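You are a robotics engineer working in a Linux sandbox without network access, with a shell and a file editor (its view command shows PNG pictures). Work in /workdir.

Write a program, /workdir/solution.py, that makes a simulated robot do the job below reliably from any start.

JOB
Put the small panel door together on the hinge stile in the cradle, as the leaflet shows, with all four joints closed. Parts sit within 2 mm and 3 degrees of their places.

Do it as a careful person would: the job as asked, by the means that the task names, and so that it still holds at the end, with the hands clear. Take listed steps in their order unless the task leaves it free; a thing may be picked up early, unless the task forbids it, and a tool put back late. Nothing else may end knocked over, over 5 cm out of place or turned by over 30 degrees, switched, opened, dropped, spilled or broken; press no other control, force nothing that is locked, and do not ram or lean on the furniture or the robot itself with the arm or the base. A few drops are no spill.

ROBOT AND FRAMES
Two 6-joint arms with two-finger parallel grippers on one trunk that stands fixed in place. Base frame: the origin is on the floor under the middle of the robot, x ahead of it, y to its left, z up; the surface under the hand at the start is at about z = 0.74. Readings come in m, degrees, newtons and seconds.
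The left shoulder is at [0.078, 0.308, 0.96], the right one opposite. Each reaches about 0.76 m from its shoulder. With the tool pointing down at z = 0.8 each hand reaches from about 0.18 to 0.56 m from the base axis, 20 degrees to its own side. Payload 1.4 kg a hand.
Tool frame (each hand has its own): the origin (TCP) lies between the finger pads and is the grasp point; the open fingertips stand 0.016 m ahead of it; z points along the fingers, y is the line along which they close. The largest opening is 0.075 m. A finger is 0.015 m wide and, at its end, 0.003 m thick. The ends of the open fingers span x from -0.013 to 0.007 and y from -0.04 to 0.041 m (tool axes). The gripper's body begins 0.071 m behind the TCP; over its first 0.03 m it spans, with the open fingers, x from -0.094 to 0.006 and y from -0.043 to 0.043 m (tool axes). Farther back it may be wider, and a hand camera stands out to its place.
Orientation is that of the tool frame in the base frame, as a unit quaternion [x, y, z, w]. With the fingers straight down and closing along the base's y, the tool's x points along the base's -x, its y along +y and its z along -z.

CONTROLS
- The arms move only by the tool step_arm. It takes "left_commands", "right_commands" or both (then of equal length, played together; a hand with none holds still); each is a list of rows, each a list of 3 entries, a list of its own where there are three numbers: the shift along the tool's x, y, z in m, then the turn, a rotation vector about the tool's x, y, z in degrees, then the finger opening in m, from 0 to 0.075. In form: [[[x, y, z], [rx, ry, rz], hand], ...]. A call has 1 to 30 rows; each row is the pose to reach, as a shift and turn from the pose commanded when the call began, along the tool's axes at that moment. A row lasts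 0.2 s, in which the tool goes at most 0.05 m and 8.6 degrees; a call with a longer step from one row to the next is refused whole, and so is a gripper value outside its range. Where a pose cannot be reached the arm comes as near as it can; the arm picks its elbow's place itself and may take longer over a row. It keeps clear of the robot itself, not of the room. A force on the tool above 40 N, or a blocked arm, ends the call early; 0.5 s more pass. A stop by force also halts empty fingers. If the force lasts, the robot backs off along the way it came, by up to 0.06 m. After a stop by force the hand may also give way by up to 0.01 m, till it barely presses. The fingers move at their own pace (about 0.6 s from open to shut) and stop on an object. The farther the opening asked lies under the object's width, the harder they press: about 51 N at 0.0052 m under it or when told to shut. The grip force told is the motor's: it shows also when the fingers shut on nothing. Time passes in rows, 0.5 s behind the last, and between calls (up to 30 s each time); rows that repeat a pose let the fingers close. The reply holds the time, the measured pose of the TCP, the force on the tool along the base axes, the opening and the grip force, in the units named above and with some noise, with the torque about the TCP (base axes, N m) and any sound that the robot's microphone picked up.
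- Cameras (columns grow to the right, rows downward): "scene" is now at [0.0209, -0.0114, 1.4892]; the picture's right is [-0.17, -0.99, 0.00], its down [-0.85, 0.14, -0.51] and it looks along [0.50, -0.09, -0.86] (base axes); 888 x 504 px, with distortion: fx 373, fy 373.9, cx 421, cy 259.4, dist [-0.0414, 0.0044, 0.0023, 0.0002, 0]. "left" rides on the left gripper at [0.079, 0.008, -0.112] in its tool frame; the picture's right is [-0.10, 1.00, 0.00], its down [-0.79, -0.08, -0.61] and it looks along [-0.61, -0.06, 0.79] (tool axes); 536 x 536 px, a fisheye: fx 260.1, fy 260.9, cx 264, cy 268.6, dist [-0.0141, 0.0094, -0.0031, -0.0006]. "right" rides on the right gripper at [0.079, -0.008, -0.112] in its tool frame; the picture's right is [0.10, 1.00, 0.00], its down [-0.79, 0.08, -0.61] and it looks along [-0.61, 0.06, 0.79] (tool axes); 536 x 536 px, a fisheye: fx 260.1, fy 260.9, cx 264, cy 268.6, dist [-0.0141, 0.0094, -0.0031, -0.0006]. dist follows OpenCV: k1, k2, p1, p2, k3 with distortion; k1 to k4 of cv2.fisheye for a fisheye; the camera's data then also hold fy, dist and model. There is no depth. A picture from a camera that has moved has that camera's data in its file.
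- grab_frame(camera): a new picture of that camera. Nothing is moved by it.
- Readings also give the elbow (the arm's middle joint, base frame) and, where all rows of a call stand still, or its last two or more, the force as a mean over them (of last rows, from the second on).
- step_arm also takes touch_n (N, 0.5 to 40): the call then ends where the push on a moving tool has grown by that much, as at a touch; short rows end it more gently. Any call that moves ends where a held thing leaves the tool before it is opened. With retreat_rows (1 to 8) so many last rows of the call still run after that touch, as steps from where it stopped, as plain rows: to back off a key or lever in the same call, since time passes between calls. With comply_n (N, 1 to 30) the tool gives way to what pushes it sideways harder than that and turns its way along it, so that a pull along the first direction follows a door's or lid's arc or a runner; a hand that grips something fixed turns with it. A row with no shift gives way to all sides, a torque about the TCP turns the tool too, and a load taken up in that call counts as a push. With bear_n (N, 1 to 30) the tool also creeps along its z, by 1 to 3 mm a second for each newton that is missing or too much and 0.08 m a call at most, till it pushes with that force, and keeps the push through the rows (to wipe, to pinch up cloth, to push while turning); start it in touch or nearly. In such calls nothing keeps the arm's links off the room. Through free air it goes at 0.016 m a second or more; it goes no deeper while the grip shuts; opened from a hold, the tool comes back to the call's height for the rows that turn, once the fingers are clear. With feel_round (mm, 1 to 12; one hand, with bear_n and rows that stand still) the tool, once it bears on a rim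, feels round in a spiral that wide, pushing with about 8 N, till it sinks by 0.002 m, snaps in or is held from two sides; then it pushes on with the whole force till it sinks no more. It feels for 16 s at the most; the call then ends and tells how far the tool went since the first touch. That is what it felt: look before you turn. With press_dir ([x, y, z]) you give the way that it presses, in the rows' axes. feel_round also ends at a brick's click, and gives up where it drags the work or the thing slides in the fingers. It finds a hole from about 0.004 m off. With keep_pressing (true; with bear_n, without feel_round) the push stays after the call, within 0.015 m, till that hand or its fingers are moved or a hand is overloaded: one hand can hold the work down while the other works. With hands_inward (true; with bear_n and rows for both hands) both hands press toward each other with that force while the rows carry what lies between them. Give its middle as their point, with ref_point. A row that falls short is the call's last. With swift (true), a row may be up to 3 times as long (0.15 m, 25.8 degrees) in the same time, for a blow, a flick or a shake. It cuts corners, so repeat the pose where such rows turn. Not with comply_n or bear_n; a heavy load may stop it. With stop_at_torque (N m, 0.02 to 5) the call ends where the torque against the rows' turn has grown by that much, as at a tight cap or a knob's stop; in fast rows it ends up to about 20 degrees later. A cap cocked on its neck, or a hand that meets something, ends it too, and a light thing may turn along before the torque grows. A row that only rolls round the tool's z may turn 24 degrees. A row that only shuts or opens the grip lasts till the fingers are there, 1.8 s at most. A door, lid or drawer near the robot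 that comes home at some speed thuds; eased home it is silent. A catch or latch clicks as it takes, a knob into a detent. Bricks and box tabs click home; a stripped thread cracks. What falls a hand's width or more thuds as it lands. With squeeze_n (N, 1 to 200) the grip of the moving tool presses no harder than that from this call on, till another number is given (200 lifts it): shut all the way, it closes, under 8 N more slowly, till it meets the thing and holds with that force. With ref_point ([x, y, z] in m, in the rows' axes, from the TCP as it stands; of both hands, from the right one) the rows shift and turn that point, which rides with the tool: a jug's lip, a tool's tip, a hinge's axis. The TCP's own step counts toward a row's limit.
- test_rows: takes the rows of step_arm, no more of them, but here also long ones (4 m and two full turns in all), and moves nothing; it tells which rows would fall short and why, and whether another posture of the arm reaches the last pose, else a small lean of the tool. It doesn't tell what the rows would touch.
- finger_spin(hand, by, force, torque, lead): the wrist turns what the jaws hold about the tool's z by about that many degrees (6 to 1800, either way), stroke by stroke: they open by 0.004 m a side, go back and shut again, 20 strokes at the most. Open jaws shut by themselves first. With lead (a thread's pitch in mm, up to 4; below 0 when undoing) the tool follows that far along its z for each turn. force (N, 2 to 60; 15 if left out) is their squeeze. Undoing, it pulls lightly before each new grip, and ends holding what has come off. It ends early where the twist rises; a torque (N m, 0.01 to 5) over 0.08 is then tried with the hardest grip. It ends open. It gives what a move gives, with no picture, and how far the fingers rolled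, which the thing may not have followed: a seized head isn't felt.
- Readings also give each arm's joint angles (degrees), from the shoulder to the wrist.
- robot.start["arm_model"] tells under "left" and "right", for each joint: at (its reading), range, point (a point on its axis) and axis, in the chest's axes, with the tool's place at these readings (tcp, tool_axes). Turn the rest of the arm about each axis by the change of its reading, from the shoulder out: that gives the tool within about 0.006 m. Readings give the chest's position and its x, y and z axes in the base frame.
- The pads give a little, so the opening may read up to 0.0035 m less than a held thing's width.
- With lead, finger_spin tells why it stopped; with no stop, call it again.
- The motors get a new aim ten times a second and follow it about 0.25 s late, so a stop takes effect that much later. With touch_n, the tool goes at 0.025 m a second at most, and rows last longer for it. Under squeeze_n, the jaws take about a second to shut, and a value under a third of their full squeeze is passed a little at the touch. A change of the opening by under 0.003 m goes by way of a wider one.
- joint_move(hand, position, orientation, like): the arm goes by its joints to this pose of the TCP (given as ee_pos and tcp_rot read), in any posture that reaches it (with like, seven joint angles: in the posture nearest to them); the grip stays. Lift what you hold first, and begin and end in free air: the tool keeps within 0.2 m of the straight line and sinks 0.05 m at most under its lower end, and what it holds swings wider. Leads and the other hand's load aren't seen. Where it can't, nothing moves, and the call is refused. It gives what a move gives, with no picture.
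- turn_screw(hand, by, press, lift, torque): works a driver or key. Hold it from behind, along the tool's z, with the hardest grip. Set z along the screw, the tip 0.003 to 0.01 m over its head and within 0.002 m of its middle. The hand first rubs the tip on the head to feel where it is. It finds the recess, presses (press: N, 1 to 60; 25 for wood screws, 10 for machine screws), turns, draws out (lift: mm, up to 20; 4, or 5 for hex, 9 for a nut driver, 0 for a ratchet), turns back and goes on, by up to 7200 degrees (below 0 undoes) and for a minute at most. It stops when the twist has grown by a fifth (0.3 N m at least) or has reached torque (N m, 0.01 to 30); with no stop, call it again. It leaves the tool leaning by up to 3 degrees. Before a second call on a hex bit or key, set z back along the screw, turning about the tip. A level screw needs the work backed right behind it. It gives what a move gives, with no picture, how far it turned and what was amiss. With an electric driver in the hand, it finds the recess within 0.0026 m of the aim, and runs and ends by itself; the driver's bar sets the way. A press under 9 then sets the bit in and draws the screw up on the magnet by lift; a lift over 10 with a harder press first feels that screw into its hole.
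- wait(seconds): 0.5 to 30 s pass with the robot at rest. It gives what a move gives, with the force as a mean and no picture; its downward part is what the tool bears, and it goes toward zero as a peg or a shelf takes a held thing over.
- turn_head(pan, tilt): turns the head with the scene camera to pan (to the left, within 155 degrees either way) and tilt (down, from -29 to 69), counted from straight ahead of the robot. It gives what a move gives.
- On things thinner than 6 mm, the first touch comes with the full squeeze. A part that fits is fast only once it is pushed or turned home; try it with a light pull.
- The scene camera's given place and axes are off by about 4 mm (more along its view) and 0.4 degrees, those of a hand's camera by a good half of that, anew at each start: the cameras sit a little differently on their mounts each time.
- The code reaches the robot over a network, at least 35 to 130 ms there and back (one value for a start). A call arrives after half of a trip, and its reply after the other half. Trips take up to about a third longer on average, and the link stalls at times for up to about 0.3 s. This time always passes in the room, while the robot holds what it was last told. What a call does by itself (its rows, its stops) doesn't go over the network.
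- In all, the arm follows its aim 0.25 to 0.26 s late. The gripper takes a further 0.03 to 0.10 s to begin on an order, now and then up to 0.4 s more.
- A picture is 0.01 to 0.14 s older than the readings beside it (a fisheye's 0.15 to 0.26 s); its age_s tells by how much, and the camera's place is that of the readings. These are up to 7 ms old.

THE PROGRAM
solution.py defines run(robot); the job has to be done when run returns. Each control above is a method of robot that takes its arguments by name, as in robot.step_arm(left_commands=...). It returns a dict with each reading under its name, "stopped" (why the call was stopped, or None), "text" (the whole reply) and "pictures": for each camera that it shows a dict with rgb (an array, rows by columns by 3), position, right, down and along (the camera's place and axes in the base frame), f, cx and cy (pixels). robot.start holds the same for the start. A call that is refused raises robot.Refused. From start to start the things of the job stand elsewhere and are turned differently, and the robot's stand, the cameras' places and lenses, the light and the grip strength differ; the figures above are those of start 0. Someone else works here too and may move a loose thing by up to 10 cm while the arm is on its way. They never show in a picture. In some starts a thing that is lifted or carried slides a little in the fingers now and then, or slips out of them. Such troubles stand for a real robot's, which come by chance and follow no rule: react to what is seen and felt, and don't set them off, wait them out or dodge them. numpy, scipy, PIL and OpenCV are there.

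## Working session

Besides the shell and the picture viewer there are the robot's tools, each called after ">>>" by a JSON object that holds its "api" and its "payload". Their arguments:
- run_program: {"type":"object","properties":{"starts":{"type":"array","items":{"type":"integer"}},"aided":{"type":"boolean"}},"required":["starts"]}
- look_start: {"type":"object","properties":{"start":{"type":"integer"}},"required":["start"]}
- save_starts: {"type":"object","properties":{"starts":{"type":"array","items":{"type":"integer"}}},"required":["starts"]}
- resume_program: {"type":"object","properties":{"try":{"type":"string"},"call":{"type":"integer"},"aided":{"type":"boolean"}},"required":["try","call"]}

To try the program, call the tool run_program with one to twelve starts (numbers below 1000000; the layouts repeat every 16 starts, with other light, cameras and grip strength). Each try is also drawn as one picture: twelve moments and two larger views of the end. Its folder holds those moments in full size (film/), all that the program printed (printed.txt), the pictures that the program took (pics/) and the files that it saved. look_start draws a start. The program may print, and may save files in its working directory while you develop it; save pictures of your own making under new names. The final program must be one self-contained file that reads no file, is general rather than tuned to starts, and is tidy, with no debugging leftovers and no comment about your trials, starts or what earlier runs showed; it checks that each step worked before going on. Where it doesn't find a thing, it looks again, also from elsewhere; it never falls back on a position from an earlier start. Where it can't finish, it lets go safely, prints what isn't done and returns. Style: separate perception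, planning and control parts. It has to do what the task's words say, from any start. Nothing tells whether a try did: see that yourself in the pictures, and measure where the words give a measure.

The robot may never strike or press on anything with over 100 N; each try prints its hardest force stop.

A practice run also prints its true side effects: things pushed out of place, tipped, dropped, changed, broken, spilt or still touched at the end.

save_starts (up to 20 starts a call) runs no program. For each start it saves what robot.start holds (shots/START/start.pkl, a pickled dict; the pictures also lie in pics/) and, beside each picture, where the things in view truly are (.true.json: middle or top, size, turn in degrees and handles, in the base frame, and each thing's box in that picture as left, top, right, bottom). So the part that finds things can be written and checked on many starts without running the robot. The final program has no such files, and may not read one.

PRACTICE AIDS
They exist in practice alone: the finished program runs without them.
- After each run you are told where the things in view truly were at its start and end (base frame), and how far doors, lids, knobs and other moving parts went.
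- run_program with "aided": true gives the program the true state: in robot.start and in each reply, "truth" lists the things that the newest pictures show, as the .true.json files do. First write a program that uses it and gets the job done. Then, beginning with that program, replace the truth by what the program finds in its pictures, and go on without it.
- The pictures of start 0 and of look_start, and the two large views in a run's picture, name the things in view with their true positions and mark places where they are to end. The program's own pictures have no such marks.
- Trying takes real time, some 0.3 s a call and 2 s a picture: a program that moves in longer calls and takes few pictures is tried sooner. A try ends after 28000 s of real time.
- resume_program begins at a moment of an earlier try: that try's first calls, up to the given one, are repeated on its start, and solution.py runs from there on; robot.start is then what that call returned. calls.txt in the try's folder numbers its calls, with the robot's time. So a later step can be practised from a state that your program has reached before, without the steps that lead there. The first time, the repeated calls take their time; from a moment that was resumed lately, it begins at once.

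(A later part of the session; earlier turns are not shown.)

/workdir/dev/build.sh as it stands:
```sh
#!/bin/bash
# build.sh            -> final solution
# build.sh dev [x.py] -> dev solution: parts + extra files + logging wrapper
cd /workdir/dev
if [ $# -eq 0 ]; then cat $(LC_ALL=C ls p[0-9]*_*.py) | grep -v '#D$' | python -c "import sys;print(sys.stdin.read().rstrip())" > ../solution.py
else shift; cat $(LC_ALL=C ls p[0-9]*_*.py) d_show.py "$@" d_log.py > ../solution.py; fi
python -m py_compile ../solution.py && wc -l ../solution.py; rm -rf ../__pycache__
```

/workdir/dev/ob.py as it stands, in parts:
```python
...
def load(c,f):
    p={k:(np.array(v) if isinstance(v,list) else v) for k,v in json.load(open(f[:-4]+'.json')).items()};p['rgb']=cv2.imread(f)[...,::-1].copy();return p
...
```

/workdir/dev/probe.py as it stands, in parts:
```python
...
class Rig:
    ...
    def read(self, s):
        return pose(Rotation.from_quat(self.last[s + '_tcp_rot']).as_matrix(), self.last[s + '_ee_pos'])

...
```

>>> {"api": "resume_program", "payload": {"try": "053_start7016", "call": 384, "aided": true}}

```text
start 7016: the program ran to its end; ended at 1101 s after 100 calls; force stops 0; side effects: none; picture: runs/054_start7016/film.png
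truly, at the start (base frame, m): door rail middle [0.581, 0.143, 0.749], turned -140.0 degrees; door rail middle [0.57, 0.166, 0.768], turned -43.0 degrees; plywood panel middle [0.465, -0.202, 0.81], turned -74.0 degrees; plain stile middle [0.388, -0.224, 0.78], turned -74.0 degrees; brass door pull middle [-0.011, -0.633, 0.754], turned -40.0 degrees; panel rest middle [0.427, -0.213, 0.755], turned -74.0 degrees
truly, at the end (base frame, m): door rail middle [0.712, 0.076, 0.852], turned -135.0 degrees; door rail middle [0.546, -0.09, 0.852], turned 45.0 degrees; plywood panel middle [0.629, -0.007, 0.851], turned -135.0 degrees; plain stile middle [0.629, -0.007, 0.929], turned 45.0 degrees; brass door pull middle [-0.011, -0.633, 0.754], turned -40.0 degrees; panel rest middle [0.426, -0.213, 0.755], turned -74.0 degrees; cardboard tray left inner wall middle [-0.097, -0.733, 0.741], turned to 0.0 degrees (shut 90.0, open 0.0)
truly, parts that move: cardboard tray left inner wall turns from 90 (shut) to 0 (open) degrees: 0 at the start, 0 to 0 on the way, 0 at the end
Setback: the stile has jammed and is fitted anew.
DONE True
calls 100 cpu 21
```

```bash
cd /workdir/dev; grep -v "look\|confirms" ../runs/054_start7016/printed.txt | cut -c1-150 | head -60; ./build.sh; mkdir -p bak/f7; cp p[0-9]*_*.py ../solution.py bak/f7/; awk 'length>160' ../solution.py | wc -l; diff bak/f6/solution.py ../solution.py; grep -n "note(\|checkpoint\|open(\|#D" ../solution.py
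```

```text
Setback: the stile has jammed and is fitted anew.
DONE True
calls 100 cpu 21
2709 ../solution.py
0
2484c2484
<         self.hands, self.head, self.retries = Hands(self.arms, self.sight), None, 0
---
>         self.hands, self.head, self.retries, self.pressed_at = Hands(self.arms, self.sight), None, 0, {}
2580c2580,2583
<         """Measures how high each end of a part in the door stands over its place, and presses it down where it is proud."""
---
>         """Measures how high each end of a part in the door stands over its place, and presses it down where it is proud.
> 
>         Returns whether it is home; a stile that does not yield to a light push is jammed, and is not forced.
>         """
2592c2595,2597
<                 return
---
>                 return True
>             if part.shape is STILE and not seat.holds(part.T) and heights.max() > self.pressed_at.pop(part.name, np.inf) - 2 * MM:
>                 return False
2593a2599
>                 self.pressed_at[part.name] = heights.max()
2620,2621c2626,2629
<             self.push_home(self.sight.named('stile'))
<             return True
---
>             parts, seats = [self.sight.named('stile')], Seat.in_door(STILE, self.sight.named('cradle').T)
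>             if self.push_home(*parts):
>                 return True
>             print('Setback: the stile has jammed and is fitted anew.')
1993:        self._note(robot.start)
1996:    def _note(self, reply):
2025:            self._note(self.robot.joint_move(hand=self.side, position=T[:3, 3].tolist(),
2048:            self._note(reply)
```

>>> {"api": "run_program", "payload": {"starts": [7020,7021,7022,7023,7024,7025,7026,7027,7028,7032]}}

```text
start 7020: the program ran to its end; ended at 1038 s after 462 calls; force stops 0; side effects: none; picture: runs/055_start7020/film.png
truly, at the start (base frame, m): door rail middle [0.46, 0.025, 0.749], turned 152.0 degrees; door rail middle [0.67, -0.09, 0.774], turned 99.0 degrees; plywood panel middle [0.51, -0.36, 0.81], turned 28.0 degrees; plain stile middle [0.548, -0.43, 0.78], turned 28.0 degrees; rail rest middle [0.59, 0.23, 0.755], turned -90.0 degrees; panel rest middle [0.529, -0.395, 0.755], turned 28.0 degrees
truly, at the end (base frame, m): door rail middle [0.6, -0.179, 0.852], turned 90.0 degrees; door rail middle [0.6, 0.056, 0.852], turned -90.0 degrees; plywood panel middle [0.6, -0.061, 0.851], turned 90.0 degrees; plain stile middle [0.6, -0.061, 0.929], turned 90.0 degrees; panel rest middle [0.528, -0.394, 0.755], turned 28.0 degrees
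Setback: the panel is not where it was.
The door is together and its joints are closed.

start 7021: the program ran to its end; ended at 644 s after 314 calls; force stops 0; side effects: none; picture: runs/055_start7021/film.png
truly, at the start (base frame, m): door rail middle [0.397, 0.146, 0.749], turned 18.0 degrees; door rail middle [0.382, 0.387, 0.749], turned -103.0 degrees; plywood panel middle [0.456, -0.203, 0.81], turned 7.0 degrees; plain stile middle [0.466, -0.283, 0.78], turned 7.0 degrees; hinge stile middle [0.5, 0.04, 0.774], turned -90.0 degrees; panel rest middle [0.461, -0.243, 0.755], turned 7.0 degrees; rail rest middle [0.536, 0.334, 0.755], turned -99.0 degrees
truly, at the end (base frame, m): door rail middle [0.5, -0.078, 0.852], turned 90.0 degrees; door rail middle [0.5, 0.157, 0.852], turned -90.0 degrees; plywood panel middle [0.5, 0.04, 0.851], turned 90.0 degrees; plain stile middle [0.5, 0.039, 0.929], turned 90.0 degrees; panel rest middle [0.461, -0.243, 0.755], turned 7.0 degrees; rail rest middle [0.536, 0.334, 0.755], turned -99.0 degrees
The door is together and its joints are closed.

start 7022: the program ran to its end; ended at 926 s after 419 calls; force stops 0; side effects: none; picture: runs/055_start7022/film.png
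truly, at the start (base frame, m): door rail middle [0.4, 0.299, 0.762], turned 29.0 degrees; door rail middle [0.384, 0.207, 0.749], turned 8.0 degrees; plywood panel middle [0.434, -0.19, 0.81], turned 12.0 degrees; plain stile middle [0.45, -0.268, 0.78], turned 12.0 degrees; hinge stile middle [0.5, 0.09, 0.774], turned -90.0 degrees; panel rest middle [0.442, -0.229, 0.755], turned 12.0 degrees; rail rest middle [0.49, 0.38, 0.755], turned -90.0 degrees
truly, at the end (base frame, m): door rail middle [0.5, 0.207, 0.852], turned -90.0 degrees; door rail middle [0.5, -0.028, 0.852], turned 90.0 degrees; plywood panel middle [0.5, 0.089, 0.851], turned 90.0 degrees; plain stile middle [0.5, 0.09, 0.929], turned 90.0 degrees; rail rest middle [0.49, 0.38, 0.755], turned -90.0 degrees; panel rest middle [0.442, -0.229, 0.755], turned 12.0 degrees
Setback: the left arm cannot reach.
Setback: the right arm cannot reach.
The door is together and its joints are closed.

start 7023: the program ran to its end; ended at 665 s after 312 calls; force stops 0; side effects: none; picture: runs/055_start7023/film.png
truly, at the start (base frame, m): door rail middle [0.388, 0.198, 0.749], turned 44.0 degrees; door rail middle [0.633, 0.485, 0.749], turned 3.0 degrees; plywood panel middle [0.466, -0.203, 0.81], turned 23.0 degrees; plain stile middle [0.498, -0.276, 0.78], turned 23.0 degrees; hinge stile middle [0.5, 0.09, 0.774], turned -90.0 degrees; panel rest middle [0.482, -0.239, 0.755], turned 23.0 degrees; rail rest middle [0.49, 0.38, 0.755], turned -90.0 degrees
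truly, at the end (base frame, m): door rail middle [0.5, -0.027, 0.852], turned 90.0 degrees; door rail middle [0.5, 0.208, 0.852], turned -90.0 degrees; plywood panel middle [0.5, 0.092, 0.851], turned 90.0 degrees; plain stile middle [0.5, 0.091, 0.929], turned 90.0 degrees; rail rest middle [0.49, 0.38, 0.755], turned -90.0 degrees; panel rest middle [0.482, -0.239, 0.755], turned 23.0 degrees
The door is together and its joints are closed.

start 7024: the program ran to its end; ended at 707 s after 321 calls; force stops 0; side effects: none; picture: runs/055_start7024/film.png
truly, at the start (base frame, m): door rail middle [0.655, 0.076, 0.749], turned 155.0 degrees; door rail middle [0.364, 0.401, 0.749], turned 28.0 degrees; plywood panel middle [0.542, -0.384, 0.81], turned -14.0 degrees; plain stile middle [0.523, -0.462, 0.78], turned -14.0 degrees; rail rest middle [0.471, 0.221, 0.755], turned -114.0 degrees; panel rest middle [0.533, -0.423, 0.755], turned -14.0 degrees
truly, at the end (base frame, m): door rail middle [0.5, 0.007, 0.852], turned -90.0 degrees; door rail middle [0.5, -0.228, 0.852], turned 90.0 degrees; plywood panel middle [0.5, -0.112, 0.851], turned 90.0 degrees; plain stile middle [0.5, -0.111, 0.929], turned 90.0 degrees; panel rest middle [0.533, -0.423, 0.755], turned -14.0 degrees; rail rest middle [0.471, 0.221, 0.755], turned -114.0 degrees
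Setback: the rail 1 was lost from sight.
The door is together and its joints are closed.

start 7025: the program ran to its end; ended at 664 s after 294 calls; force stops 0; side effects: none; picture: runs/055_start7025/film.png
truly, at the start (base frame, m): door rail middle [0.545, 0.22, 0.782], turned -16.0 degrees; door rail middle [0.438, 0.007, 0.749], turned -20.0 degrees; plywood panel middle [0.544, -0.199, 0.81], turned -6.0 degrees; plain stile middle [0.535, -0.278, 0.78], turned -6.0 degrees; hinge stile middle [0.55, 0.039, 0.774], turned -90.0 degrees; rail rest middle [0.54, 0.33, 0.755], turned -90.0 degrees; panel rest middle [0.54, -0.238, 0.755], turned -6.0 degrees
truly, at the end (base frame, m): door rail middle [0.55, 0.158, 0.852], turned -90.0 degrees; door rail middle [0.55, -0.077, 0.852], turned 90.0 degrees; plywood panel middle [0.55, 0.04, 0.851], turned 90.0 degrees; plain stile middle [0.55, 0.041, 0.929], turned 90.0 degrees; rail rest middle [0.54, 0.33, 0.755], turned -90.0 degrees
The door is together and its joints are closed.

start 7026: the program ran to its end; ended at 635 s after 295 calls; force stops 0; side effects: none; picture: runs/055_start7026/film.png
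truly, at the start (base frame, m): door rail middle [0.385, -0.033, 0.749], turned -155.0 degrees; door rail middle [0.383, 0.143, 0.749], turned 64.0 degrees; plywood panel middle [0.507, -0.312, 0.81], turned -5.0 degrees; plain stile middle [0.5, -0.392, 0.78], turned -5.0 degrees; hinge stile middle [0.5, -0.06, 0.774], turned -90.0 degrees; rail rest middle [0.49, 0.23, 0.755], turned -90.0 degrees; panel rest middle [0.504, -0.352, 0.755], turned -5.0 degrees
truly, at the end (base frame, m): door rail middle [0.5, 0.057, 0.852], turned -90.0 degrees; door rail middle [0.5, -0.178, 0.852], turned 90.0 degrees; plywood panel middle [0.5, -0.06, 0.851], turned 90.0 degrees; plain stile middle [0.5, -0.06, 0.929], turned 90.0 degrees; panel rest middle [0.504, -0.352, 0.755], turned -5.0 degrees
The door is together and its joints are closed.

start 7027: the program ran to its end; ended at 866 s after 398 calls; force stops 0; side effects: none; picture: runs/055_start7027/film.png
truly, at the start (base frame, m): door rail middle [0.444, 0.265, 0.749], turned 42.0 degrees; door rail middle [0.618, 0.142, 0.817], turned 143.0 degrees; plywood panel middle [0.482, -0.287, 0.81], turned 7.0 degrees; plain stile middle [0.493, -0.366, 0.78], turned 7.0 degrees; panel rest middle [0.488, -0.326, 0.755], turned 7.0 degrees; hinge stile middle [0.55, -0.01, 0.774], turned -90.0 degrees; rail rest middle [0.577, 0.269, 0.755], turned -91.0 degrees
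truly, at the end (base frame, m): door rail middle [0.55, -0.128, 0.852], turned 90.0 degrees; door rail middle [0.55, 0.107, 0.852], turned -90.0 degrees; plywood panel middle [0.55, -0.011, 0.851], turned 90.0 degrees; plain stile middle [0.55, -0.011, 0.929], turned 90.0 degrees; panel rest middle [0.488, -0.326, 0.755], turned 7.0 degrees
The door is together and its joints are closed.

start 7028: the program ran to its end; ended at 1453 s after 622 calls; force stops 0; side effects: none; picture: runs/055_start7028/film.png
truly, at the start (base frame, m): door rail middle [0.68, -0.057, 0.749], turned -164.0 degrees; door rail middle [0.556, 0.144, 0.749], turned -101.0 degrees; plywood panel middle [0.516, -0.326, 0.81], turned -14.0 degrees; plain stile middle [0.496, -0.403, 0.78], turned -14.0 degrees; hinge stile middle [0.55, -0.06, 0.774], turned -90.0 degrees; rail rest middle [0.54, 0.23, 0.755], turned -90.0 degrees; panel rest middle [0.506, -0.364, 0.755], turned -14.0 degrees
truly, at the end (base frame, m): door rail middle [0.55, 0.057, 0.852], turned -90.0 degrees; door rail middle [0.55, -0.178, 0.852], turned 90.0 degrees; plywood panel middle [0.55, -0.06, 0.851], turned 90.0 degrees; plain stile middle [0.55, -0.061, 0.929], turned 90.0 degrees; panel rest middle [0.506, -0.364, 0.755], turned -14.0 degrees
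Setback: the rail 1 does not slide.
Setback: the left arm cannot reach.
Setback: the rail 1 has slipped out of the left hand.
Setback: the rail 1 has slipped out of the right hand.
Setback: the right arm cannot reach.
Setback: the panel is not where it was put.
The door is together and its joints are closed.

start 7032: the program ran to its end; ended at 875 s after 396 calls; force stops 0; side effects: none; picture: runs/055_start7032/film.png
truly, at the start (base frame, m): door rail middle [0.581, 0.143, 0.749], turned -140.0 degrees; door rail middle [0.57, 0.166, 0.768], turned -43.0 degrees; plywood panel middle [0.465, -0.202, 0.81], turned -74.0 degrees; plain stile middle [0.388, -0.224, 0.78], turned -74.0 degrees; panel rest middle [0.427, -0.213, 0.755], turned -74.0 degrees; hinge stile middle [0.629, -0.007, 0.774], turned -135.0 degrees
truly, at the end (base frame, m): door rail middle [0.712, 0.076, 0.852], turned -135.0 degrees; door rail middle [0.546, -0.09, 0.852], turned 45.0 degrees; plywood panel middle [0.629, -0.007, 0.851], turned -135.0 degrees; plain stile middle [0.629, -0.007, 0.929], turned -135.0 degrees; brass door pull middle [-0.011, -0.633, 0.754], turned -40.0 degrees; panel rest middle [0.426, -0.213, 0.755], turned -73.0 degrees; cardboard tray left inner wall middle [-0.097, -0.733, 0.741], turned to 0.0 degrees (shut 90.0, open 0.0)
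truly, parts that move: cardboard tray left inner wall turns from 90 (shut) to 0 (open) degrees: 0 at the start, 0 to 0 on the way, 0 at the end
The door is together and its joints are closed.
```

```bash
cd /workdir/dev; cmp ../solution.py bak/f7/solution.py && cmp ../solution.py ../runs/055_start7028/solution.py && echo same; grep -n "^RAIL\b\|^PANEL\b\|^STILE\b\|^HOMES\|^MORTISE\|^CRADLE\b" -A3 p2_parts.py | cut -c1-200; python - <<'E'
import glob,json
f=sorted(glob.glob('/workdir/shots/*/pics/*scene*.true.json'))[0]
d=json.load(open(f));d=d if isinstance(d,list) else d['things']
for t in d: print(t['name'],t.get('size'))
E
grep -n -i "start[0-9 ]\|trial\b\|debug\|pickle\|imwrite" ../solution.py | head
```

```text
same
114:CRADLE = Shape([box(165, 40, (-57, -23)), box(140, 9.5, (-23, 0))], [box(132.3, 3.4, (-8, 1))], [RED, WOOD])
115:RAIL = Shape([box(22.5, 9.5, 55), box(14.5, 3.1, 76.8)], [box((14.5, 23), 3.4, 56)])
116:PANEL = Shape([box(102, 3, 62)], materials=[WHITE])
117:STILE = Shape([box(140, 9.5, 22.5)], [box(132.3, 3.4, (-23, -14.5))])
118-RAIL_REST = Shape([box(45, 75, 15)], [box(16.5, (36, 44), (-8, 16)), box(16.5, (-44, -36), (-8, 16))])
119-PANEL_REST = Shape([box(60, 75, 15)], [box(61, (36, 44), (-7, 16)), box(61, (-50.5, -29.5), (3, 16))])
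120-FULL_REST = Shape([box(60, 75, 15), box(102, (37, 43), (-7, 117)), box(140, (-49.5, -30.5), (3, 48))], materials=[WOOD, WHITE, WOOD])
--
122:HOMES = {RAIL: [pose(None, [-0.1175, 0, 0.055]), pose(rot(UP * np.pi), [0.1175, 0, 0.055])],
123-         PANEL: [pose(None, 0.055 * UP)], STILE: [pose(None, 0.1325 * UP)]}  # Places in the door, in the cradle's frame.
124-GROOVE_AXES = {RAIL: np.eye(3), STILE: rot(EY * np.pi / 2)}  # x points out of the grooved face, z runs along the groove.
125-LEAFLET = Shape([box(213, 1, (-50, 255))], materials=[WHITE])
door rail [0.045, 0.019, 0.154]
door rail [0.045, 0.019, 0.154]
plywood panel [0.204, 0.006, 0.124]
plain stile [0.28, 0.019, 0.045]
hinge stile [0.28, 0.019, 0.045]
rail rest [0.09, 0.15, 0.03]
panel rest [0.12, 0.15, 0.03]
180:                base, start = axis[a] * grid[a][i] + axis[b] * grid[b][j], 0
182:                    end = start + len(list(run))
188:                    start = end
646:        start = 6 * self.nodes.index(node)
647:        return slice(start, start + 6)
759:        trials += [fitted(start) for start in search(node, cov, views, bodies, others, keep=2)]
760:    worth, node.T, _ = max(trials, key=lambda trial: trial[0])
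979:    """Yields the places made for a shape, in the door or along a slot of the rest, each with the head start that it gets in a search."""
997:    for T, head_start in [*likely_poses(shape, known), *zip(rough_poses(clues, shape, known, near), itertools.repeat(0))]:
1006:            score = score + head_start if share > 0.2 else -np.inf
```

View /workdir/runs/055_start7028/film.png

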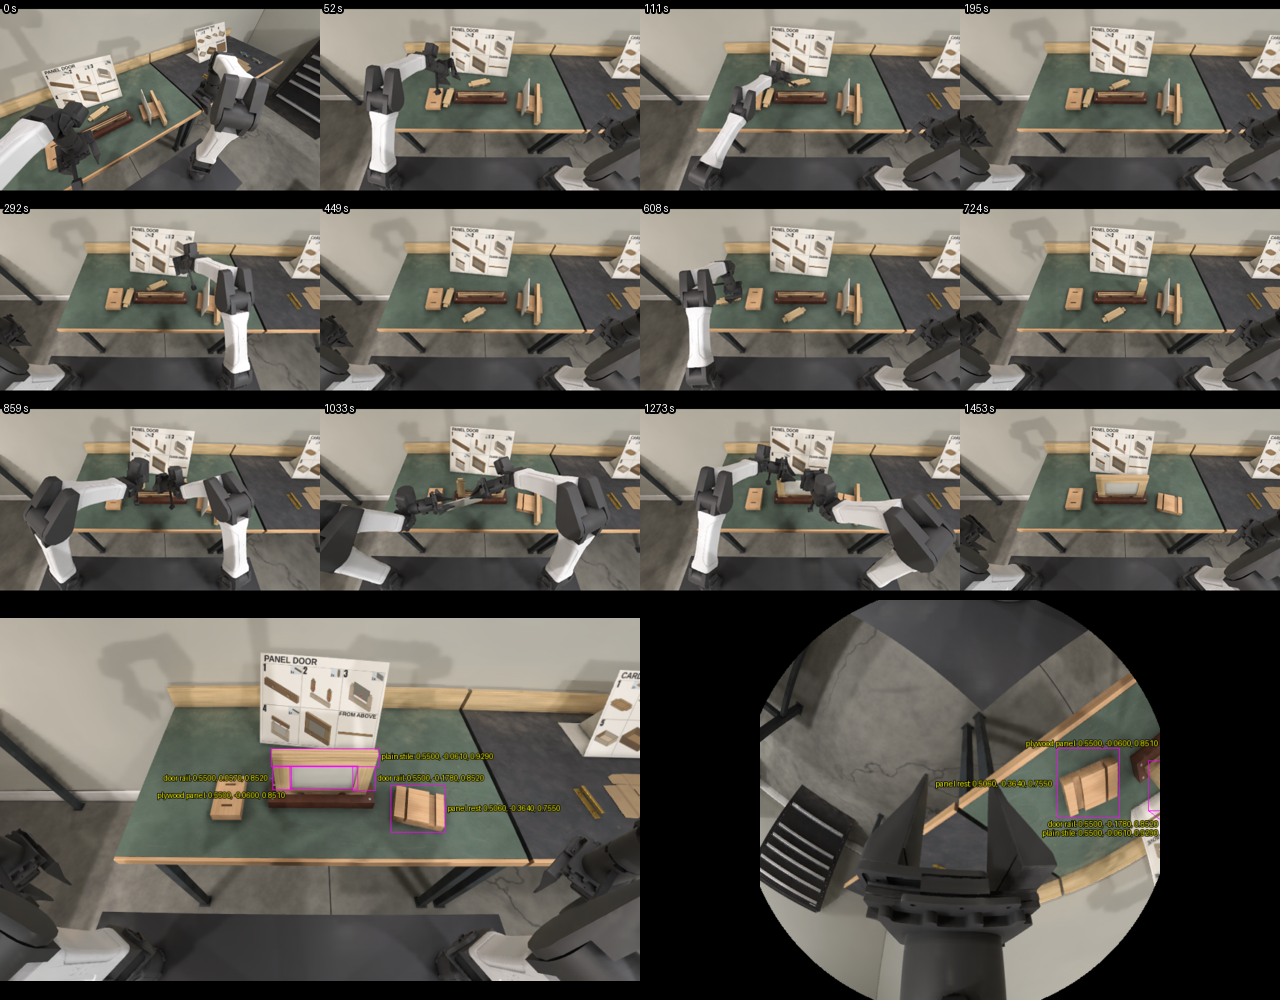

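```bash
cd /workdir; cmp solution.py runs/055_start7032/solution.py && echo "same as last run"; python -c "import ast;ast.parse(open('solution.py').read());print('parses')"; grep -n "^import\|^from" solution.py; cat runs/055_*/printed.txt | cut -c1-70 | sort | uniq -c
```

```text
same as last run
parses
2:import collections
3:import contextlib
4:import copy
5:import itertools
7:import cv2
8:import numpy as np
9:from scipy import ndimage
10:from scipy.spatial.transform import Rotation
      2 Setback: the left arm cannot reach.
      1 Setback: the panel is not where it was put.
      1 Setback: the panel is not where it was.
      1 Setback: the rail 1 does not slide.
      1 Setback: the rail 1 has slipped out of the left hand.
      1 Setback: the rail 1 has slipped out of the right hand.
      1 Setback: the rail 1 was lost from sight.
      2 Setback: the right arm cannot reach.
     10 The door is together and its joints are closed.
```

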